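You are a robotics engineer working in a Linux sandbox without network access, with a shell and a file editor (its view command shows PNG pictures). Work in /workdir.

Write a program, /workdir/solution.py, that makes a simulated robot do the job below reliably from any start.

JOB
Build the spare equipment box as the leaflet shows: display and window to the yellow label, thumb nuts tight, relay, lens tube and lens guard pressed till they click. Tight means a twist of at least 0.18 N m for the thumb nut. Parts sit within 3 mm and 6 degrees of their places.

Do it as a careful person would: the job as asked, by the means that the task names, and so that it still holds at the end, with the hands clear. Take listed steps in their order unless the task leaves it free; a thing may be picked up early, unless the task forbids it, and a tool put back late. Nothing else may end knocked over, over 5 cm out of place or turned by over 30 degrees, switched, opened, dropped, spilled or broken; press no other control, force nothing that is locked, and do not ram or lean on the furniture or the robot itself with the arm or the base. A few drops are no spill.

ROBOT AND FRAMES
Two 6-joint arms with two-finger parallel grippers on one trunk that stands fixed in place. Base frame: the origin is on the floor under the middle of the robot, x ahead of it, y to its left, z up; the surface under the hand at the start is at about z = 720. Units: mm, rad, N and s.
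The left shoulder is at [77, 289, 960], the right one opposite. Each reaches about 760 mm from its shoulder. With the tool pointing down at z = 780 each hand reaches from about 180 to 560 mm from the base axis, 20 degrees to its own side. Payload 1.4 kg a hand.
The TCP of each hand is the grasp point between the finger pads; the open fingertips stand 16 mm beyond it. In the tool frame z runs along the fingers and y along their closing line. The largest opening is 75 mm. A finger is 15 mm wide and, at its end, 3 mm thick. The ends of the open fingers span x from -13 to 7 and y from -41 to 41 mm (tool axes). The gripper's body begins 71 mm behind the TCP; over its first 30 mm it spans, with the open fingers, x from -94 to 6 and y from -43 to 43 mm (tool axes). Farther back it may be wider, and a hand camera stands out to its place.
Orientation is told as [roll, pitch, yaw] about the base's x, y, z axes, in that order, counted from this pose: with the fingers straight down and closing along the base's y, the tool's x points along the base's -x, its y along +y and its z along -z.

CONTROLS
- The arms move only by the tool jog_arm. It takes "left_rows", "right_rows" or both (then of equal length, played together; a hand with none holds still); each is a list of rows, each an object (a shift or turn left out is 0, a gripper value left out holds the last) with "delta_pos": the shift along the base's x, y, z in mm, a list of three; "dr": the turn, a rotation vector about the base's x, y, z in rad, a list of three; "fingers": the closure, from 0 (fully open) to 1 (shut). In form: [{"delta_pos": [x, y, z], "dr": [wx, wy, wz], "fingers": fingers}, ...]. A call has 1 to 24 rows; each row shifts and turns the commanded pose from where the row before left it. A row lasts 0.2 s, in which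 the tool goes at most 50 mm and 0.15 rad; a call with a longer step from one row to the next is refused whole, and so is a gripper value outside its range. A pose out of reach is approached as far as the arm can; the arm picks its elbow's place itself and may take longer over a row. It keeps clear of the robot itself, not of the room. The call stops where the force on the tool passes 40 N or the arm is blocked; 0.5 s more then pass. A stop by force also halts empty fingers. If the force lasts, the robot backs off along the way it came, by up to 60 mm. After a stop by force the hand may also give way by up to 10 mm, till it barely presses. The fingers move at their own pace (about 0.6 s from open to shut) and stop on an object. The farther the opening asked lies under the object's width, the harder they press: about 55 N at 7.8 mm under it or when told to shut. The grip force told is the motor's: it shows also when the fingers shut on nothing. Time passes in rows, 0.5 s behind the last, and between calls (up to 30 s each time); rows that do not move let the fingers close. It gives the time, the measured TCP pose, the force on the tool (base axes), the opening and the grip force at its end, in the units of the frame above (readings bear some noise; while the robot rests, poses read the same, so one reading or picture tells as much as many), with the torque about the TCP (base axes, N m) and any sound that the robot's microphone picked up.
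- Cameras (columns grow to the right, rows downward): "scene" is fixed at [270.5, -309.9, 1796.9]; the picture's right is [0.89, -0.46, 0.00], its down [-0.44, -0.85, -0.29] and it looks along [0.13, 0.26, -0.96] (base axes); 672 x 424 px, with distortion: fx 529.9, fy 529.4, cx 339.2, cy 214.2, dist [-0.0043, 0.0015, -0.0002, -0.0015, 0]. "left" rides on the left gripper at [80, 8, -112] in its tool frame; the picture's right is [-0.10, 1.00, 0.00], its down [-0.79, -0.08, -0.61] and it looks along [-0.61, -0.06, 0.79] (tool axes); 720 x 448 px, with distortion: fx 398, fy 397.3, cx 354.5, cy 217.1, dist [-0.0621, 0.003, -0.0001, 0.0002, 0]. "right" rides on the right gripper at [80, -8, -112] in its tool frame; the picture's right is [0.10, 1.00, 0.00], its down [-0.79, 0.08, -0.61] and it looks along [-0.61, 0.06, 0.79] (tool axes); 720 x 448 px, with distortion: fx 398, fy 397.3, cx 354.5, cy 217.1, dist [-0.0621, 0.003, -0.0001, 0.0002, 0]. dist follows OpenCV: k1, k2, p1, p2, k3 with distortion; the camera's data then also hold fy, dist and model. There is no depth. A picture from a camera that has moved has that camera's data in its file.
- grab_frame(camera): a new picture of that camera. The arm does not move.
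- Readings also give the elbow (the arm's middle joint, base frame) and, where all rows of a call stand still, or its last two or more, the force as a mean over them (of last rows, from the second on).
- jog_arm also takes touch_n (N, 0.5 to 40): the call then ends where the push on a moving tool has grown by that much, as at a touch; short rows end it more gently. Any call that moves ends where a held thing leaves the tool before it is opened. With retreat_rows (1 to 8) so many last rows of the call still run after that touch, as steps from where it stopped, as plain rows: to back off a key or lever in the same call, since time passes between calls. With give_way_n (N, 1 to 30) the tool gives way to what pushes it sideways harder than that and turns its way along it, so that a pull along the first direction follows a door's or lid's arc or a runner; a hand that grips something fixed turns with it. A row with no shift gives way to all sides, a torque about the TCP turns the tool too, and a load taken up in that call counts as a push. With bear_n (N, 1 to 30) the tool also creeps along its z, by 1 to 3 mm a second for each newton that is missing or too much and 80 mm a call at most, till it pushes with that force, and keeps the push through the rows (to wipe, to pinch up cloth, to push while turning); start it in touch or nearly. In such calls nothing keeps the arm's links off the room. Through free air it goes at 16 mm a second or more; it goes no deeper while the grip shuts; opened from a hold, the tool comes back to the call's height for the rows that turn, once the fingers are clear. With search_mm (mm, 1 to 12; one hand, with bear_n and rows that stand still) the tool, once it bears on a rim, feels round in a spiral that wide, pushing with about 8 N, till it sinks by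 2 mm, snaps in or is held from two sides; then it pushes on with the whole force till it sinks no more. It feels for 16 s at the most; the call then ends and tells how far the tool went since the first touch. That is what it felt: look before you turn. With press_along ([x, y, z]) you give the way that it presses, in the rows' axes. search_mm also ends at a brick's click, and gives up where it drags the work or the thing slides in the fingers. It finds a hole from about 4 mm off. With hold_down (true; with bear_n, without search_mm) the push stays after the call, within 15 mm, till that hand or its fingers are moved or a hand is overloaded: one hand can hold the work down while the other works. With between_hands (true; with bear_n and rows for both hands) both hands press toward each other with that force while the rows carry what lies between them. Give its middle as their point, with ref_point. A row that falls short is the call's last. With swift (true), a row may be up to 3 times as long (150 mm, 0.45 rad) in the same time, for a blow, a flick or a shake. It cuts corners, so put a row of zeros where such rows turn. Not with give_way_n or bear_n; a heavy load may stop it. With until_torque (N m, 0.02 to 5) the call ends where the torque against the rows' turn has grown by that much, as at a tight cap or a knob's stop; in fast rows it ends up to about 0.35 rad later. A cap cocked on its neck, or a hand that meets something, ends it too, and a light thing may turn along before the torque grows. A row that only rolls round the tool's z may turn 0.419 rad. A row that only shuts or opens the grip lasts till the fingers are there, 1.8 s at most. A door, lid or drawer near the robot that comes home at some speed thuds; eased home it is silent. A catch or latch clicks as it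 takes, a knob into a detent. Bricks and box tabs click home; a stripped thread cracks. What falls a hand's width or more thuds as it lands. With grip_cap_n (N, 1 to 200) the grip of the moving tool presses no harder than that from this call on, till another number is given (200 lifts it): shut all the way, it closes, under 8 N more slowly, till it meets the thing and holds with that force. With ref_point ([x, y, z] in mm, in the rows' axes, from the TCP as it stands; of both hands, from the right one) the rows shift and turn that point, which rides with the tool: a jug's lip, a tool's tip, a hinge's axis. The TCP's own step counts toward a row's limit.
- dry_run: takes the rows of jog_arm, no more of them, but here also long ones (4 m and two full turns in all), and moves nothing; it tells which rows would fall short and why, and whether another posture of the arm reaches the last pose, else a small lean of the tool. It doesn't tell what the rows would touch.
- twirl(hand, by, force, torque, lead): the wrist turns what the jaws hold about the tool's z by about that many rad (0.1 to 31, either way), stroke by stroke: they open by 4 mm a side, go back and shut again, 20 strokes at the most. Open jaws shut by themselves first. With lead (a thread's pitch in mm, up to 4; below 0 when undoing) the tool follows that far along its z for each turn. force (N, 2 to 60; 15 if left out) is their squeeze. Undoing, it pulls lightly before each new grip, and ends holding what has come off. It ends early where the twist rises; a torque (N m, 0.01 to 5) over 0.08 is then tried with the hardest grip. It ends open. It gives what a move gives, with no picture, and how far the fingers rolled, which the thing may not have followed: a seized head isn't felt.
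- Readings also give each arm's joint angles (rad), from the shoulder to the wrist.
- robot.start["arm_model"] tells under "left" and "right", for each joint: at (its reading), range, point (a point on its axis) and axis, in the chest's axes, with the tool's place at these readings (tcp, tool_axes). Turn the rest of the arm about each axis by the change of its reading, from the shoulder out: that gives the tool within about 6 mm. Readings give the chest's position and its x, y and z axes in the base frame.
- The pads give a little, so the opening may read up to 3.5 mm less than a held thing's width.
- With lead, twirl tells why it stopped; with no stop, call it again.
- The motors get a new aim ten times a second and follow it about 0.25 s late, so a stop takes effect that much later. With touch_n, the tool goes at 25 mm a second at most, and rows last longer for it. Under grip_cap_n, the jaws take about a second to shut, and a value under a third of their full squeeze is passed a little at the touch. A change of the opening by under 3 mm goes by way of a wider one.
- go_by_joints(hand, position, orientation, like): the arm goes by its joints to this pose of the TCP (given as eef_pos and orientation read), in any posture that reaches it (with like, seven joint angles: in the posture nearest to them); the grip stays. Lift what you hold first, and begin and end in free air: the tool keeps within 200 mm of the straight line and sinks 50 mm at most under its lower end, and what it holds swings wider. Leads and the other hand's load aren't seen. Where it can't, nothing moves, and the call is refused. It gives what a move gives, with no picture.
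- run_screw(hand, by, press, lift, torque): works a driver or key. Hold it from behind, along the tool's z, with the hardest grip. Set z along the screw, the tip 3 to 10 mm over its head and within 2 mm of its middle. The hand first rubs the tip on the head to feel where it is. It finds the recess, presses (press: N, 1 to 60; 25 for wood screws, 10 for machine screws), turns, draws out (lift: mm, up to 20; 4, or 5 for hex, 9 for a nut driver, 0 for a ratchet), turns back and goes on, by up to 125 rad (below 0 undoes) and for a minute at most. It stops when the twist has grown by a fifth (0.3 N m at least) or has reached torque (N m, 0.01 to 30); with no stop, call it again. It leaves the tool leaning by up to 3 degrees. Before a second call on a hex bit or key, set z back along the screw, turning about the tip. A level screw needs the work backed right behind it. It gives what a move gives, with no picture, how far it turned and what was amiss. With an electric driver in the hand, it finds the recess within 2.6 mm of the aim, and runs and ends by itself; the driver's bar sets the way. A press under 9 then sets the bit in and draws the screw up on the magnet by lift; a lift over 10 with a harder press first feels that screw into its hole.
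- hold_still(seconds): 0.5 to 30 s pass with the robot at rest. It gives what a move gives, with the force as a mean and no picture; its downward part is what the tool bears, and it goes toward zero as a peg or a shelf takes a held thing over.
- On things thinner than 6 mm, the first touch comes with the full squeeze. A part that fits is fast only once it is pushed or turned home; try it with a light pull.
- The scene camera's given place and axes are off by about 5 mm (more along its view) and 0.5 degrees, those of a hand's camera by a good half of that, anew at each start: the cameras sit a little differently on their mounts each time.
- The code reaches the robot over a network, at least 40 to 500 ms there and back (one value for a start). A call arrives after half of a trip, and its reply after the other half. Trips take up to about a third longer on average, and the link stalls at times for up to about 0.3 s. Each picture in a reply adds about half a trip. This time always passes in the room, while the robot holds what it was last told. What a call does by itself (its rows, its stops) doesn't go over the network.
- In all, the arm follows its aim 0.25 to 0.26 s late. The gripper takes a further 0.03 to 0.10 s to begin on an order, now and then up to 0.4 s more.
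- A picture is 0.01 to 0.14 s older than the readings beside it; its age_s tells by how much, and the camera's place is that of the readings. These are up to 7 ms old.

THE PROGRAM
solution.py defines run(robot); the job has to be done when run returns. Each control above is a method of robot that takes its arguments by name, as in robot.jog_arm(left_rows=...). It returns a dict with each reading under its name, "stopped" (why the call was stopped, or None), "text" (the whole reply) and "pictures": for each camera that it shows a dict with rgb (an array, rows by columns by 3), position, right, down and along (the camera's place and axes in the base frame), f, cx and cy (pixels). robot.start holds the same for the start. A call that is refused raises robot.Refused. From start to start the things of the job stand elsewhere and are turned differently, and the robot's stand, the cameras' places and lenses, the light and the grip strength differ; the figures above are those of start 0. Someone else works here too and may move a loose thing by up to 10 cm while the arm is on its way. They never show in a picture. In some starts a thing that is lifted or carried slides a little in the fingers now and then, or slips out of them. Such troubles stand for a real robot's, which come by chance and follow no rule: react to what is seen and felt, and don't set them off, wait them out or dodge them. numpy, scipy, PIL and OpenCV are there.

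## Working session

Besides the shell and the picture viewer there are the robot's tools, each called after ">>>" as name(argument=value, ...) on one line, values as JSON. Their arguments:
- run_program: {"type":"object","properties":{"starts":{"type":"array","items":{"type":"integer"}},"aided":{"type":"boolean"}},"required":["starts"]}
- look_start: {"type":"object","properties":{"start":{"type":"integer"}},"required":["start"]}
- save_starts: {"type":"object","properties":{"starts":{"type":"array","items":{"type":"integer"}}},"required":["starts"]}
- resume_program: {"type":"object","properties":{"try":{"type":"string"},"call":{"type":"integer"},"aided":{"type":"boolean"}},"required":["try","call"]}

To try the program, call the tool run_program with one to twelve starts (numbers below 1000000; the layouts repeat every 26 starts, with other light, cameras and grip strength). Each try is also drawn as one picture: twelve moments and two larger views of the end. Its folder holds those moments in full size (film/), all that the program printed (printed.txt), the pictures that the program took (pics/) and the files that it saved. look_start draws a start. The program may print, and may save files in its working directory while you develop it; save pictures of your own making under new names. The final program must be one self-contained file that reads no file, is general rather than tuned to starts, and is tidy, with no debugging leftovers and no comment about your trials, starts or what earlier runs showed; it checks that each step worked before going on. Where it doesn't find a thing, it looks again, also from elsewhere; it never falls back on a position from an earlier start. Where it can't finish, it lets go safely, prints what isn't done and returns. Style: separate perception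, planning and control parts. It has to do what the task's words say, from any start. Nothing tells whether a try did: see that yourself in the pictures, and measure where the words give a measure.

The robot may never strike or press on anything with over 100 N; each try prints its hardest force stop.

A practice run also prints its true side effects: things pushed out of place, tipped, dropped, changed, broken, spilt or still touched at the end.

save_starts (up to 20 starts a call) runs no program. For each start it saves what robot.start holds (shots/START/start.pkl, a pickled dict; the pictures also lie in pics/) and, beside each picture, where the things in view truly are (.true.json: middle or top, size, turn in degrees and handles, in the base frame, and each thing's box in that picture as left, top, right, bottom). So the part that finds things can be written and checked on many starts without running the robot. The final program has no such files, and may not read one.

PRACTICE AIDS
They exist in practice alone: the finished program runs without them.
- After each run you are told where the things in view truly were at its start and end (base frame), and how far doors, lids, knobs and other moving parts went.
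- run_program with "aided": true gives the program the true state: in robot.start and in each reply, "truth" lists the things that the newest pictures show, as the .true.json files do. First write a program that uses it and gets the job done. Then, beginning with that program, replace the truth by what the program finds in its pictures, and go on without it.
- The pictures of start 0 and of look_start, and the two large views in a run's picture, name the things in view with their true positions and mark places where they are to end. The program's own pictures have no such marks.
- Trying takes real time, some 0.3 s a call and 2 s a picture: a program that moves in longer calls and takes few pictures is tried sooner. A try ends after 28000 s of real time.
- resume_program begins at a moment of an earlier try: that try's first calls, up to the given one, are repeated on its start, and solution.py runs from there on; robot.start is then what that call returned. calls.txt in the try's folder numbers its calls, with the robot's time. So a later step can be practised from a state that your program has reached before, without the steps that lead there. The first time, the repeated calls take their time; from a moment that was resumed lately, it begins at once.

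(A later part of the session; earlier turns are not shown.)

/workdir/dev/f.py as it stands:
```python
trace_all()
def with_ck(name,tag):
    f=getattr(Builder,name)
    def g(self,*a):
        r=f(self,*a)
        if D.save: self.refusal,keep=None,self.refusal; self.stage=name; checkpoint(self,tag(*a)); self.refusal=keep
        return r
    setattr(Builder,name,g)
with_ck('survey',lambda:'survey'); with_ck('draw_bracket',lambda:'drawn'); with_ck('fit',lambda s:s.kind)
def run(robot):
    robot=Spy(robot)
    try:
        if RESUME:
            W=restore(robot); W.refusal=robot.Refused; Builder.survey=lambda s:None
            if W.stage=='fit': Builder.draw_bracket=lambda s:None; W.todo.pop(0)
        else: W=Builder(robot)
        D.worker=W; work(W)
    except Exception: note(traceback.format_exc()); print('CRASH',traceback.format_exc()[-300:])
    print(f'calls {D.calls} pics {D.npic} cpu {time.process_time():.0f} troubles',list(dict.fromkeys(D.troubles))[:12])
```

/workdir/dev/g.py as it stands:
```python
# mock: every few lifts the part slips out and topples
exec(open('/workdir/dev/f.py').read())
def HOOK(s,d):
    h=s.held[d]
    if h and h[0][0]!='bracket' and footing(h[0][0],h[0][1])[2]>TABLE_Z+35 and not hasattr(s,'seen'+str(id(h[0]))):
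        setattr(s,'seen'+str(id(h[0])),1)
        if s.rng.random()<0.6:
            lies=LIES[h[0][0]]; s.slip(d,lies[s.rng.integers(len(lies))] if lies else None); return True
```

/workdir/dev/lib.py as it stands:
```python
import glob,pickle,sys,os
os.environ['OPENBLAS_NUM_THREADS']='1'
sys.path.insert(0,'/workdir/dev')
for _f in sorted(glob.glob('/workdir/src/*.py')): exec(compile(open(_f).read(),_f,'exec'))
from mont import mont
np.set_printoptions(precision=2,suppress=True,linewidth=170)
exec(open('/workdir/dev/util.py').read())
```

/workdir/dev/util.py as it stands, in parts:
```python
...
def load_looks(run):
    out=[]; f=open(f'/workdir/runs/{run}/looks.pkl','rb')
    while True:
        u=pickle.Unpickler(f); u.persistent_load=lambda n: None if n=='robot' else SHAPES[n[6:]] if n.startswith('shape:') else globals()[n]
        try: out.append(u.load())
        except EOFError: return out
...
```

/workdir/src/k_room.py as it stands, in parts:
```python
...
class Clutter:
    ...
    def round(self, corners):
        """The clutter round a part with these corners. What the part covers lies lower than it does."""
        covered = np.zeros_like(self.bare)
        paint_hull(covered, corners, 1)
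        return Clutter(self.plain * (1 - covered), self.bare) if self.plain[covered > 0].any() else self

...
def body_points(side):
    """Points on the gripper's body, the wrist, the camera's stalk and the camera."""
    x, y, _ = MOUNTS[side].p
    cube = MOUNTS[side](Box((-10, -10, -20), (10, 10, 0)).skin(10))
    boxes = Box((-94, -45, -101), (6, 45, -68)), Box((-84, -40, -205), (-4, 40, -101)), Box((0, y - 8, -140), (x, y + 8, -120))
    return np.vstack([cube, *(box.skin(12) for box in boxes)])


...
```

```bash
cd /workdir; cat src/k_room.py; grep -h "pull" runs/033_start80/log.txt runs/033_start107/log.txt | cut -c1-250; grep -c "robot's body" runs/03*/log.txt | grep -v ":0"
```

```text
# ======================================================================================
# Planning: free space
# ======================================================================================

FIXED = "fixed"
ROBOT_BODY = [Box((-100, -425, 0), (170, 425, 155)), Cylinder(70, 0, 300, 60, 300), Cylinder(70, 0, 300, 60, -300)]
# Clearances: level, upright.
FINGER_MARGIN, BODY_MARGIN, TRAVEL_MARGIN = (2, 1.4), (7, 5), (16, 14)


def disc(radius):
    return cv2.getStructuringElement(cv2.MORPH_ELLIPSE, (2 * int(radius) + 1,) * 2)


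def floor_cells(points):
    """Rows and columns on the floor's grid."""
    cells = np.clip(np.round(FLOOR.cells(points)).astype(int), 0, np.array(FLOOR.size) - 1)
    return cells[..., 1], cells[..., 0]


def paint_hull(image, corners, value, grow=0):
    outline = cv2.convexHull(np.round(FLOOR.cells(corners) * 16).astype(np.int32))
    cv2.fillConvexPoly(image, outline, value, shift=4)
    if grow:
        cv2.polylines(image, [outline], True, value, 2 * grow, shift=4)


class Clutter:
    """What is not part of the job: how high it stands over the table, and where the table is bare.

    The rim of low clutter is mostly its blind side, so the fingers may go there if they have to."""

    def __init__(self, heights, bare):
        self.plain, self.bare = heights.astype(np.uint16), bare.copy()
        for solid in ROBOT_BODY:
            paint_hull(self.plain, solid.corners(), solid.corners()[:, 2].max())
        self.heights = {level: cv2.dilate(self.plain, disc(level)) for level, _ in (FINGER_MARGIN, BODY_MARGIN, TRAVEL_MARGIN)}
        self.with_rim = self.heights[FINGER_MARGIN[0]]
        self.heights[FINGER_MARGIN[0]] = np.where(self.with_rim > 50, self.with_rim, cv2.erode(self.plain, disc(7)))

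    def grazed(self, points):
        """How many points lie in the clutter, its rim included."""
        return int((points[:, 2] - FINGER_MARGIN[1] < TABLE_Z + self.with_rim[floor_cells(points)]).sum())

    def round(self, corners):
        """The clutter round a part with these corners. What the part covers lies lower than it does."""
        covered = np.zeros_like(self.bare)
        paint_hull(covered, corners, 1)
        return Clutter(self.plain * (1 - covered), self.bare) if self.plain[covered > 0].any() else self

    def berth(self):
        """For each cell, the distance to the nearest clutter that is more than a low rail."""
        return cv2.distanceTransform((self.plain < 50).astype(np.uint8), cv2.DIST_L2, 5)

    def rim(self):
        """Points along the outline of all that stands on the table."""
        outlines = cv2.findContours((self.with_rim > 0).astype(np.uint8), cv2.RETR_LIST, cv2.CHAIN_APPROX_NONE)[0]
        places = FLOOR.place(*np.vstack([np.zeros((1, 2))] + [outline[::8, 0] for outline in outlines]).T)
        return np.column_stack([places, np.full(len(places), TABLE_Z)])


class Room:
    """Height maps of the table with parts on it. What clears them also clears them from straight above."""

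    def __init__(self, clutter, poses):
        self.clutter, self.poses = clutter, poses
        hulls = [(pose(hull), thing) for thing, pose in poses.items() for hull in thing.shape.hulls]
        hulls.sort(key=lambda entry: entry[0][:, 2].max())
        self.owners = [FIXED] + [thing for _, thing in hulls]
        self.tops = np.array([TABLE_Z] + [corners[:, 2].max() for corners, _ in hulls])
        self.maps = {level: np.zeros(FLOOR.size[::-1], np.uint8) for level in clutter.heights}
        for (level, image), (number, (corners, _)) in itertools.product(self.maps.items(), enumerate(hulls, 1)):
            paint_hull(image, corners, number, level)

    def blockers(self, points, margin):
        """The parts that come within the margin of these points; FIXED stands for all else."""
        level, gap = margin
        cells, low = floor_cells(points), points[:, 2] - gap
        numbers = self.maps[level][cells]
        found = {self.owners[n] for n in np.unique(numbers[low < self.tops[numbers]])}
        return found | ({FIXED} if (low < TABLE_Z + self.clutter.heights[level][cells]).any() else set())

    def hand_blockers(self, side, tool, opening):
        return self.blockers(tool(finger_points(opening)), FINGER_MARGIN) | self.blockers(tool(body_points(side)), BODY_MARGIN)

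    def tidied(self):
        """The room without the small loose parts."""
        return Room(self.clutter, {thing: pose for thing, pose in self.poses.items() if thing.where == "built" or is_large(thing.kind)})

    def clearance(self, reserved=()):
        """For each cell, the distance to the nearest part, clutter, table edge or reserved hull."""
        free = (self.clutter.bare & (self.maps[FINGER_MARGIN[0]] == 0)).astype(np.uint8)
        for corners in reserved:
            paint_hull(free, corners, 0)
        return cv2.distanceTransform(free, cv2.DIST_L2, 5)


@functools.cache
def one_finger():
    points = []
    for z in np.concatenate([np.arange(FINGER_TIP, -20, -3), np.arange(-20, -66, -5)]):
        far, thick = (np.interp(-z, -FINGER[:, 0], FINGER[:, n]) for n in (1, 2))
        step = 3.5 if z > -20 else 6
        points += [(x, y, z) for x in np.linspace(far, FINGER_FRONT, int((FINGER_FRONT - far) / step) + 2)
                   for y in np.linspace(0, thick, int(thick / step) + 2)]
    return np.array(points)


def finger_points(opening):
    finger = one_finger() + (0, opening / 2, 0)
    return np.vstack([finger, finger * (1, -1, 1)])


@functools.cache
def body_points(side):
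    """Points on the gripper's body, the wrist, the camera's stalk and the camera."""
    x, y, _ = MOUNTS[side].p
    cube = MOUNTS[side](Box((-10, -10, -20), (10, 10, 0)).skin(10))
    boxes = Box((-94, -45, -101), (6, 45, -68)), Box((-84, -40, -205), (-4, 40, -101)), Box((0, y - 8, -140), (x, y + 8, -120))
    return np.vstack([cube, *(box.skin(12) for box in boxes)])


def hand_touches(side, tool, opening, shape, pose):
    """Whether the open hand comes too near to this one shape."""
    local = pose.inv() @ tool
    return (shape.distance(local(finger_points(opening))).min() < 1.2
            or shape.distance(local(body_points(side))).min() < 6)


# ======================================================================================
# Planning: paths
# ======================================================================================

def joints_for(belief, side, tool):
    """The joint readings at which the hand truly has this pose, or None if it can't."""
    found = belief.joints_at(side, tool)
    return found[1] if found and all(map(within_limits, found)) else None


def between(a, b, share):
    return Pose(a.p + share * (b.p - a.p), rot_of(share * vector_of(b.R @ a.R.T)) @ a.R)


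def lifted(belief, side, tool, level):
    """The pose raised to at least this level, and drawn in or out until the arm reaches it with no less ease."""
    bearing, _ = polar_of(side, tool.p)
    found = belief.joints_at(side, tool)
    if found and level <= tool.p[2]:
        return tool
    elbow = min(EASY_ELBOW, found[1][2] - 0.03) if found else EASY_ELBOW
    for back in sorted(range(-100, 200, 10), key=abs):
        raised = tool.raised(max(level - tool.p[2], 0)).shifted(rot_z(bearing) @ (-back, 0, 0))
        joints = joints_for(belief, side, raised)
        if joints is not None and joints[2] > elbow:
            return raised
    return None


def viewpoints(belief, point, distance=330.0, rolls=(0.0, 0.9, -0.9), tilt=0.0):
    """Sides and tool poses from which a point shows well above the fingers, those nearest to the tilt first."""
    found = []
    for side, roll in itertools.product(SIDES, rolls):
        for lean in sorted(np.arange(-0.15, 0.8, 0.075), key=lambda lean: abs(lean - tilt)):
            axes = tool_axes(polar_of(side, point)[0] + roll, lean)
            tool = Pose(point - axes @ (MOUNTS[side].p + distance * rot_y(-0.4)[:, 2]), axes)
            joints = joints_for(belief, side, tool)
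            if joints is not None and joints[2] > EASY_ELBOW and 200 < tool.p[0] < 640 and tool.p[2] > TABLE_Z + 125:
                found.append((abs(lean - tilt) + 0.1 * abs(roll), side, tool))
                break
    return [entry[1:] for entry in sorted(found, key=lambda entry: entry[0])]


def side_views(belief, pose):
    """Viewpoints from which a part's front or back shows, those that face it most squarely first."""
    views = viewpoints(belief, pose.p + 15 * UP, 300.0, (0.0, 0.7, -0.7, 1.4, -1.4), 0.3)
    return sorted(views, key=lambda view: -abs(unit(pose.inv()(view[1](MOUNTS[view[0]].p)))[1]))


def plan_route(belief, room, side, start, goal, opening, load=()):
    """The lowest clear way across: the poses over start and goal between which the joints turn evenly.

    load holds the corners of what is carried, in the tool's frame."""
    cloud = np.vstack([finger_points(opening)[::3], body_points(side)[::2], np.reshape(load, (-1, 3))])
    for level in np.arange(max(start.p[2], goal.p[2]) - 60, 1080, 15):
        ends = [lifted(belief, side, tool, level) for tool in (start, goal)]
        if None in ends:
            break
        a, b = (belief.joints_at(side, tool)[0] for tool in ends)
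        across = (belief.frame(side) @ forward(side, q) for q in np.linspace(a, b, int(np.abs(b - a).max() / 0.03) + 2))
        slanted = [between(tool, end, share) for tool, end in zip((start, goal), ends)
                   for share in (0.25, 0.5, 0.75) if norm(tool.p[:2] - end.p[:2]) > 1]
        if not (any(room.blockers(tool(cloud), TRAVEL_MARGIN) for tool in across)
                or any(room.blockers(tool(cloud), FINGER_MARGIN) for tool in slanted)):
            return ends
    return None


[146 246s]  pull bracket#0 Drag(P([598.2 -17.6 720. ] y-145)->P([321.7  17.4 720. ] y137) G(right w5 t20 h23 o25 c1.1 at[571. -85. 764.] ) [] c7.9)
[170 285s]  pull bracket#0 Drag(P([615.7 -41.3 720. ] y175)->P([338.3  -9.  720. ] y-149) G(right w5 t28 h31 o25 c1.5 at[559.   2. 764.] ) [] c12.4)
runs/030_start60/log.txt:1
runs/033_start103/log.txt:1
runs/033_start107/log.txt:3
runs/033_start80/log.txt:2
```

```bash
cd /workdir; grep -h -B2 "robot's body" runs/030_start60/log.txt runs/033_start103/log.txt | cut -c1-330; grep -n "within_limits" -A12 src/a_geometry.py | head -60; grep -n "ARM_BASE =\|STRAIGHT_ELBOW\b.*=\|EASY_ELBOW" src/a_geometry.py; python - <<'EOF'
exec(open('/workdir/dev/lib.py').read())
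# nearest poses that were reached without complaint
import re
for run in sorted(os.listdir('runs')):
    if run[:3] not in('030','033') or not os.path.exists(f'runs/{run}/looks.pkl'): continue
    out=[]
    for l in load_looks(run):
        T=l['read']; pts=T(body_points(l['side'])); pts=pts[np.abs(pts[:,1])<160]
        if len(pts): out.append((round(pts[:,0].min()),l['call'],T.p.round().tolist(),round(np.degrees(np.arccos(-T.R[2,2])))))
    print(run,sorted(out)[:2])
EOF
```

```text
[62 95s]  face gauge#6 [pic pic pic pic pic pic]
[62 95s]   park left
[63 128s]     ~ jog_a r 13 [-194.6  169.4  -61.7]  at [209.4, -294.2, 910.4] F [-0.4, 0.3, 1.8] M [0.01, 0.02, 0.05] op 0.0  right hand out of reach, approached as far as the arm can: row 13 (row 13: the arm would meet the robot's body; short by 21.0 mm and 0.0 rad)
--
[169 361s]     ~ jog_a r 2 [0. 0. 0.] {'grip_cap_n': np.int64(18)} at [478.8, -43.7, 767.9] F [-0.4, 0.1, -0.6] M [-0.02, 0.02, -0.05] op 5.4  
[170 367s]     ~ jog_a r 24 [-228.5   11.8   -0.3]  at [272.9, -18.4, 769.0] F [8.5, 1.7, -0.7] M [0.2, 0.24, -0.05] op 5.5  
[171 370s]     ~ jog_a r 4 [-22.7 -13.5   0. ]  at [248.1, -36.6, 768.6] F [5.4, 0.9, -0.1] M [-0.04, 0.2, -0.11] op 3.1  right hand out of reach, approached as far as the arm can: row 4 (row 4: the arm would meet the robot's body; short by 3.0 mm and 0.0 rad)
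140:def within_limits(q):
141-    return q[1] < 2.0 and STRAIGHT_ELBOW + 0.14 < q[2] < 2.55 and bool((np.abs(q[3:]) < (1.44, 1.4, 2.0)).all())
142-
143-
144-def inverse(side, tool):
145-    """The joint angles for a tool pose, or None if there are none. Their limits are not checked."""
146-    wrist = tool.p - tool.R @ WRIST_TO_TCP - ARM_BASE[side]
147-    turn = np.arctan2(wrist[1], wrist[0])
148-    M = rot_z(-turn) @ tool.R
149-    swing = -np.arcsin(np.clip(M[1, 2], -1, 1))
150-    pitch = np.arctan2(M[0, 2], M[2, 2]) % (2 * np.pi)
151-    roll = np.arctan2(M[1, 0], M[1, 1])
152-    out = np.hypot(wrist[0], wrist[1]) - SHOULDER - WRIST * np.sin(pitch)
119:ARM_BASE = {"left": np.array([60.0, 300.0, 960.0]), "right": np.array([60.0, -300.0, 960.0])}
122:STRAIGHT_ELBOW = np.arctan2(-FOREARM[0], FOREARM[2])
123:EASY_ELBOW = STRAIGHT_ELBOW + 0.38
030_start52 [(153, 44, [193.0, -110.0, 981.0], 1), (154, 13, [193.0, 113.0, 983.0], 1)]
030_start53 [(154, 13, [193.0, 111.0, 982.0], 1), (154, 44, [193.0, -112.0, 981.0], 1)]
030_start54 [(123, 75, [165.0, 95.0, 984.0], 1), (124, 106, [166.0, -96.0, 982.0], 0)]
030_start56 [(101, 158, [232.0, -51.0, 876.0], 20), (102, 154, [232.0, -52.0, 872.0], 16)]
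030_start57 [(115, 586, [159.0, -88.0, 985.0], 2), (118, 382, [162.0, -88.0, 984.0], 2)]
030_start58 [(153, 44, [193.0, -111.0, 982.0], 1), (154, 13, [193.0, 112.0, 982.0], 1)]
030_start60 [(111, 632, [160.0, 84.0, 982.0], 4), (118, 392, [166.0, 83.0, 982.0], 4)]
030_start62 [(153, 44, [192.0, -112.0, 982.0], 1), (154, 13, [194.0, 110.0, 982.0], 1)]
033_start103 [(154, 13, [194.0, 110.0, 982.0], 1), (154, 44, [194.0, -111.0, 983.0], 1)]
033_start107 [(151, 44, [191.0, -111.0, 983.0], 1), (152, 13, [191.0, 112.0, 983.0], 1)]
033_start111 [(130, 225, [263.0, -29.0, 888.0], 18), (134, 189, [268.0, -37.0, 888.0], 19)]
033_start79 [(153, 44, [192.0, -111.0, 982.0], 1), (155, 13, [195.0, 113.0, 981.0], 1)]
033_start80 [(150, 686, [256.0, 58.0, 842.0], 5), (150, 712, [256.0, 58.0, 839.0], 5)]
033_start89 [(153, 13, [193.0, 111.0, 981.0], 1), (153, 44, [192.0, -112.0, 983.0], 1)]
033_start90 [(146, 163, [269.0, 63.0, 886.0], 18), (153, 13, [192.0, 111.0, 982.0], 1)]
033_start91 [(152, 13, [192.0, 111.0, 982.0], 1), (154, 44, [194.0, -112.0, 983.0], 1)]
033_start92 [(122, 749, [162.0, -95.0, 981.0], 3), (142, 714, [180.0, 120.0, 986.0], 7)]
033_start93 [(78, 203, [210.0, -65.0, 886.0], 17), (96, 207, [223.0, -124.0, 894.0], 17)]
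033_start97 [(154, 13, [194.0, 111.0, 982.0], 1), (154, 44, [194.0, -111.0, 982.0], 1)]
```

```bash
cd /workdir; f(){ echo "=== $1"; awk -F'[][ ]' -v A=$2 -v B=$3 '$2>=A && $2<=B' runs/033_start$1/log.txt | grep -v 'park' | cut -c1-230; }; f 90 1034 1070;  f 103 1074 1092 | grep -v '~ jog'; f 79 78 90 | grep -v '~ jog'
```

```text
=== 90
[1034 2004s]     look guard#20:0.83/58 damper#1:0.83/24[-0.8 -1.1] nut#18:0.79/21[-0.8 -0.6] plate#5:0.04/10[-0.7  0.2] | low:  tool [ 385.  -115.3  739.5]
[1035 2005s]     ~ jog_a r 2 [-0.2 -0.1 19.8]  at [385.5, -115.4, 759.9] F [0.6, 0.1, -2.1] M [0.07, -0.02, -0.01] op 23.8  
[1036 2009s]    ~ jog_a r 14 [-72.1 143.5 104.6]  at [314.1, 27.9, 866.3] F [-2.3, -3.1, -0.6] M [-0.01, 0.03, -0.01] op 23.8  
[1037 2009s]    look tube#10:0.54/34[-0.6 -0.4] nut#16:0.77/19[-0.8 -0.2] nut#17:0.78/30[-0.7 -0.8] nut#18:0.74/30[-0.8 -0.6] | low: hood#15:0.32/164 tool [310.1  28.8 862. ]
[1037 2009s]  enter right Seat(guard (0.0, 0.0, 16.4))
[1038 2012s]     ~ jog_a r 9 [  1.    0.5 -20.4]  at [314.9, 27.9, 847.2] F [-0.2, 0.8, 0.7] M [0.0, -0.03, 0.0] op 23.8  
[1039 2012s]     look nut#16:0.66/32[-0.7 -0.2] nut#17:0.80/26[-0.7 -0.8] hood#15:0.30/171[-0.5 -1.3] nut#18:0.72/39[-0.8 -0.6] | low:  tool [310.6  28.8 843. ]
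[1040 2016s]     ~ jog_a r 12 [  0.5   0.1 -12.1]  at [314.3, 28.5, 842.4] F [2.4, 4.3, 15.5] M [-0.08, -0.03, 0.02] op 23.8  
[1041 2016s]     look nut#16:0.50/30[-0.8 -0.2] nut#17:0.58/26[-0.7 -0.8] hood#15:0.16/158[-0.5 -1.3] nut#18:0.67/39[-0.8 -0.6] | low:  tool [311.2  29.2 838.3]
[1042 2018s]     ~ jog_a r 9 [-1.6 -0.9  8.9]  at [313.9, 27.8, 843.7] F [-1.4, -1.6, 1.4] M [-0.02, 0.02, 0.01] op 23.8  heard: pop
[1044 2018s]     look nut#16:0.63/35[-0.8 -1.2] nut#17:0.54/24[-0.7 -0.8] hood#15:0.33/172[-0.5 -1.3] nut#18:0.59/42[-0.8 -0.6] | low:  tool [311.2  28.  838.9]
[1045 2023s]     ~ jog_a r 12 [ 0.   1.1 -8.6]  at [313.6, 28.3, 836.0] F [0.5, 0.6, 4.3] M [-0.04, 0.03, 0.0] op 23.8  heard: snap, snap
[1046 2023s]     look nut#16:0.57/42[-0.8 -1.2] nut#17:0.70/26[-0.6 -0.8] hood#15:0.12/157[-0.5 -1.3] nut#18:0.70/47[-0.8 -0.6] | low:  tool [310.6  28.3 831.4]
[1046 2023s]   sink right Seat(guard (0.0, 0.0, 16.4))
[1047 2024s]      ~ jog_a r 2 [-0.   0.1 -3.4]  at [313.6, 28.1, 835.5] F [3.5, 5.1, 10.3] M [-0.06, 0.0, 0.0] op 23.8  
[1048 2024s]      look nut#16:0.58/44[-0.9 -1.1] nut#17:0.80/26[-0.2 -1.1] hood#15:0.15/157[-0.4 -1.5] nut#18:0.68/47[-1.  -0.8] | low:  tool [310.5  28.1 831.2]
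[1048 2024s]    -> True
[1048 2024s]  push_home right Seat(guard (0.0, 0.0, 16.4))
[1049 2027s]     ~ jog_a r 2 [0. 0. 0.]  at [313.9, 28.1, 836.2] F [0.1, 1.1, 1.1] M [0.0, 0.03, -0.02] op 35.7  
[1050 2028s]    ~ jog_a r 3 [ 0.2 -1.1 28.4]  at [313.6, 27.1, 857.5] F [-3.4, -3.8, -0.5] M [0.03, 0.03, 0.01] op 35.7  
[1051 2028s]    look guard#20:0.81/88 nut#16:0.55/29[-0.9 -1. ] nut#17:0.69/52[-0.2 -1. ] nut#18:0.66/34[-1.  -0.8] | low: hood#15:0.16/148 tool [310.3  27.6 852.8]
[1051 2028s] CHECKPOINT guard real 4683s cpu 287s pics 323
[1052 2030s]   ~ jog_a r 1 [-0.4 -0.1  6.9]  at [313.5, 27.3, 864.2] F [-0.2, -0.2, -0.7] M [0.01, -0.01, 0.0] op 35.7  
[1053 2035s]    ~ jog_a r 24 [ -81.  -513.4  119.3]  at [233.4, -485.9, 984.8] F [1.6, -1.1, 0.9] M [0.01, 0.04, 0.0] op 35.7  
[1054 2036s]    ~ jog_a r 3 [-17.2  -5.7   0. ]  at [215.4, -491.5, 984.5] F [1.6, -1.1, 0.8] M [0.03, -0.01, -0.05] op 35.7  
=== 103
[1075 2478s]    look nut#18:0.55/77[-1.2  0.3] tube#10:0.42/30 nut#17:0.55/76[-1.6  0.8] hood#15:0.40/85[-1.9  0.1] | low:  tool [408.  -16.1 852.6]
[1075 2478s] CHECKPOINT nut real 5265s cpu 282s pics 339
[1076 2481s] fit Seat(nut (-58.0, 40.0, 88.5))
[1076 2481s]  retake nut#19 Seat(nut (-58.0, 40.0, 88.5))
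[1081 2495s]     look nut#19:0.28/73[-96.4 -66.8] nut#16:0.66/68[-95.4 -67.9] tube#10:0.82/30 damper#2:0.00/2[-0.7 -0.6] | low: hood#15:0.33/178 tool [266.1 -17.2 873.8]
[1081 2495s]   TROUBLE the nut is not where it was
[1081 2495s] fit Seat(nut (-58.0, 40.0, 88.5))
[1081 2495s]  retake nut#19 Seat(nut (-58.0, 40.0, 88.5))
[1083 2498s]     look nut#19:0.38/73[-96.1 -67.2] nut#16:0.71/68[-95.2 -68.2] tube#10:0.82/26 damper#2:0.02/3[-0.5 -0.9] | low:  tool [266.3 -16.4 870.9]
[1085 2501s]     look nut#19:0.54/78[-96.  -67.4] nut#16:0.63/71[-95.1 -68.4] tube#10:0.75/8 damper#2:0.01/4[-0.4 -1. ] | low: hood#15:0.34/173 tool [266.9 -17.1 843.7]
[1087 2503s]     look nut#19:0.63/82[-95.9 -67.5] nut#16:0.58/62[-95.1 -68.5] damper#2:0.03/6[-0.3 -1.1] hood#15:0.32/160[-1.  -0.8] | low:  tool [266.5 -16.6 828.9]
[1089 2506s]     look nut#19:0.74/49[-95.6 -67.8] nut#16:0.58/43[-95.1 -68.4] damper#2:0.01/6[-0.3 -1.1] tube#10:0.84/22 | low: hood#15:0.32/173 tool [266.3 -16.5 828.6]
[1089 2506s]  screw left Seat(nut (-58.0, 40.0, 88.5))
[1089 2506s]   tighten left nut#19
=== 79
[78 144s]      look damper#3:0.71/79[ 0.2 -1.2] cell#8:0.92/14[-0.5 -0.2] gauge#6:0.62/20[-0.4 -0.5] hood#15:0.94/19[-0.7 -0.4] | low:  tool [ 266.1 -127.9  763.9]
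[78 144s]  clear_away guard#20 [..]
[78 144s]   pick guard#20 G(left w26 t0 h-74 o46 c0.2 at[390. 117. 740.] )
[82 158s]      look guard#20:0.01/84 bracket#0:0.81/122[-1.6 -0.4] damper#4:0.93/57[-0.4 -1.2] sleeve#12:0.60/11[-1.6 -0.2] | low:  tool [391.6 114.5 785.5]
[82 158s]    TROUBLE the guard is not where it was
[82 158s] draw_bracket
[82 158s]  seek guard#20
[84 161s]     look drier#9:0.81/44[-1.3 -1.1] sleeve#11:0.85/60[-1.8 -1.2] damper#4:0.94/44[-0.4 -1.2] bracket#0:0.91/99[-1.5 -0.4] | low:  tool [344.9 132.1 909.1]
[86 165s]     look damper#4:0.95/49[-0.4 -1.2] drier#9:0.85/42[-1.3 -1.1] bracket#0:0.83/239[-1.5 -0.3] relay#7:0.87/22 | low:  tool [347.6  92.1 912.3]
[86 165s]   adopt guard#20 P([412.  171.7 720. ] y0) [pic pic]
[86 165s]    face guard#20 [pic pic]
[86 165s]  clear_away damper#4 [..]
[86 165s]   pick damper#4 G(left w20 t0 h-118 o40 c0.5 at[411. -28. 740.] )
[89 180s]      look damper#4:0.88/76[-0.4 -1.2] relay#7:0.75/84 cell#8:0.79/65[-0.4 -0.4] bracket#0:0.66/102[-1.5 -0.3] | low:  tool [410.1 -26.7 787.8]
```

```bash
cd /workdir; cp -r src /tmp/src_bak6; cat dev/sub.py; cat dev/make.py; cat dev/mm.sh; grep -n "fast" src/*.py dev/*.py | grep -v "^dev/f.py\|^dev/g.py" | cut -c1-170; sed -n 1,60p dev/mock.py 2>/dev/null | cut -c1-200; ls dev
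```

```text
def sub(f,a,b):
    f='/workdir/'+f; s=open(f).read(); assert s.count(a)==1,(f,a[:60],s.count(a)); open(f,'w').write(s.replace(a,b))
def cut(f,a,b,new=''):
    "replaces from marker a up to (not including) marker b"
    f='/workdir/'+f; s=open(f).read(); assert s.count(a)==1,(f,a,s.count(a)); i=s.index(a); j=s.index(b,i+1) if b else len(s); open(f,'w').write(s[:i]+new+s[j:])
import sys,glob,base64
# make.py [experiment.py] [checkpoint]
code=''.join(open(f).read() for f in sorted(glob.glob('/workdir/src/*.py')))
if len(sys.argv)>1:
    code+='\nRESUME='+(repr(base64.b64encode(open(sys.argv[2],'rb').read()).decode()) if len(sys.argv)>2 else 'None')+'\n'
    code+=open('/workdir/dev/harness.py').read()+open('/workdir/dev/cheat.py').read()+open(sys.argv[1]).read()
open('/workdir/solution.py','w').write(code.rstrip()+'\n'); compile(code,'solution.py','exec')
#!/bin/bash
# mm.sh exp opts -- starts : two mock processes
exp=$1; shift; opts=(); while [ "$1" != "--" ]; do opts+=("$1"); shift; done; shift
cd /workdir; printf '%s\n' "$@" | xargs -P2 -I{} python dev/m.py $exp "${opts[@]}" {} 2>&1 | stdbuf -oL cut -c1-330
src/f_belief.py:25:    `fast` tells that it has clicked home or has been tightened."""
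src/f_belief.py:32:    fast: bool = False
src/n_leaflet.py:7:    """A part's place on another one, how far above it the two first meet, and how it is made fast."""
src/n_leaflet.py:59:    """By their keys, the grips with which a part can be held at this pose on its seat and made fast there."""
src/p_hand.py:25:    """The readings after the first, with more rows wherever a nearly straight elbow would turn fast."""
src/p_hand.py:47:            self.thing.fast = True
src/r_builder.py:37:        thing.fast = False
src/s_steps.py:49:        """Puts a part on its seat, or takes hold of the one that is there, and makes it fast."""
src/s_steps.py:140:            if not thing.fast:
src/s_steps.py:149:        if seat.finish == "click" and not thing.fast:
src/s_steps.py:164:        bears, hand.thing = nut.fast, None
src/s_steps.py:170:                    nut.z, nut.fast = base.p[2], True
# kinematic stand-in for the robot with a flat-colour ray caster; only for exercising code paths
COL={'damper':(28,28,30),'sleeve':(190,195,200),'nut':(170,135,40),'cell':(30,130,60),'drier':(70,100,135),'relay':(215,110,35),'tube':(170,40,40),'guard':(215,180,25),
     'gauge':(175,178,182),'plate':(20,80,175),'bracket':(150,152,156),'hood':(165,167,172),'junk':(150,110,70)}
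class MockRefused(Exception): pass
class Mock:
    Refused=MockRefused
    def __init__(s,start,things,mean,seed=0,junk=()):
        s.start=start; s.B=Belief(); s.B.mean[:48]=mean[:48]; s.rng=np.random.default_rng(seed)
        for side in SIDES: s.B.errors(side)[2]=0
        s.things=[[k,p,None] for k,p in things]; s.junk=list(junk); s.t=0.; s.cmd={d:tool_of(d,start) for d in SIDES}; s.read=dict(s.cmd); s.open={d:75. for d in SIDES}; s.held={d:None for d in SIDES}
        s.rays={}; s.events=[]; s.hook=None; s.turned={}; s.torque=dict.fromkeys(SIDES,0); s.clutter=None
    def true(s,side,read=None):
        read=read or s.read[side]; return s.B.true_tool(side,read,inverse(side,read))
    def reply(s,text='',stopped=None):
        o={'t':s.t,'stopped':stopped,'text':text,'pictures':{}}
        for d in SIDES:
            r=s.read[d]; q=inverse(d,r); g=SIGN[d]
            o.update({d+'_eef_pos':r.p.round(1).tolist(),d+'_orientation':Rotation.from_matrix(r.R@TOOL_DOWN).as_euler('xyz').tolist(),d+'_ft_force':[0,0,0],d+'_moment':[0,0,s.torque[d]],d+'_opening':
                      d+'_joint angles':[g*q[0],q[1],0,q[2],q[3],g*q[4]+np.pi/2,g*q[5]]})
        return o
    def seat_under(s,th):
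        k,p,_=th
        for seat in [x for step in LEAFLET for x in step if x.kind==k]:
            base=[t for t in s.things if t[0]==seat.base][0]
            if base[0]=='bracket' or base[2]:
                g=nearest_fit(k,base[1]@Pose(seat.at),p.yaw)
                if norm(g.p[:2]-p.p[:2])<9 and p.p[2]>g.p[2]-15: return seat,g
        return None,None
    def floor(s,th):
        seat,g=s.seat_under(th) if not toppled(th[1]) else (None,None)
        if seat is None: return TABLE_Z+th[1].p[2]-footing(th[0],th[1])[2]
        inside=norm(g.p[:2]-th[1].p[:2])<1.0 or th[1].p[2]<g.p[2]+seat.entry-1
        if not inside: return g.p[2]+seat.entry
        if seat.finish=='screw': return g.p[2]+max(6-s.turned.get(id(th),0)/6.283,0)
        return g.p[2]+(3 if seat.finish=='click' and not s.turned.get(id(th)) else 0)
    def goto(s,d,read):
        h=s.held[d]
        if h and h[0][0]=='bracket':
            a,b=s.true(d)(PINCH),s.true(d,read)(PINCH); ps=dragged(h[0][1],h[1],h[0][1]((*h[1],0))[:2]+(b-a)[:2],2)
            if ps: h[0][1]=ps[-1]
        elif h:
            f=s.floor(h[0]); p=s.true(d,read)@h[1]; seat,g=s.seat_under(h[0]); s.torque[d]=0
            if seat and seat.finish=='screw' and h[0][1].p[2]<g.p[2]+6.6:
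                s.turned[id(h[0])]=t=min(s.turned.get(id(h[0]),0)-wrap(p.yaw-h[0][1].yaw),6*6.283+0.6); s.torque[d]=0.06+0.85*max(t-6*6.283,0)
                if t>1: read=read.shifted((*(g.p-p.p)[:2],f-p.p[2])); p=s.true(d,read)@h[1]
            if p.p[2]<f: read=read.raised(f-p.p[2]); p=s.true(d,read)@h[1]
            h[0][1]=p
        s.read[d]=read; s.collide(d)
    def collide(s,d):
        T=s.true(d); pts=T(np.vstack([finger_points(s.open[d])[::2],body_points(d)[::3]])); h=s.held[d]
        for th in s.things:
            if (h and th is h[0]) or norm(th[1].p[:2]-T.p[:2])>260: continue
            if SHAPES[th[0]].distance(th[1].inv()(pts)).min()<-1.2: s.event(f'HIT {d} {th[0]}')
            if h and h[0][0]!='bracket' and not th[2] and th[0]!='bracket' and SHAPES[th[0]].distance(th[1].inv()(h[0][1](SHAPES[h[0][0]].skin))).min()<-1: s.event(f'LOAD {h[0][0]} HITS {th[0]}')
            if h and h[0][0]=='bracket' and SHAPES['bracket'].distance(h[0][1].inv()(th[1](SHAPES[th[0]].skin))).min()<-1: s.event(f'BRACKET HITS {th[0]}')
        if pts[:,2].min()<TABLE_Z-1: s.event(f'HIT {d} table')
    def event(s,e):
        if not s.events or s.events[-1][1]!=e or s.t-s.events[-1][0]>5: s.events.append((round(s.t),e)); note('EVENT',e)
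    def drop(s,d):
        th=s.held[d][0]; s.held[d]=None
base0.py
c2.py
cache
cheat.py
crops.py
dims.pkl
dims.py
e1.py
e2.py
e3.py
f.py
g.py
harness.py
held.py
held2.py
k0.py
k1.py
k2.py
k3.py
k4.py
k5.py
k6.py
k7.py
k8.py
kin.py
kin2.py
lay.py
lay2.py
lg.sh
lib.py
m.py
make.py
marks.py
mm.sh
mock.py
mont.py
p1.py
s1.py
s2.py
s3.py
s4.py
slides.py
sub.py
survey0.py
t1.py
t10.py
t11.py
t12.py
t13.py
t14.py
t15.py
t16.py
t17.py
t18.py
t19.py
t2.py
t3.py
t4.py
t5.py
t6.py
t7.py
t8.py
t9.py
util.py
verify.py
x.py
z.py
```

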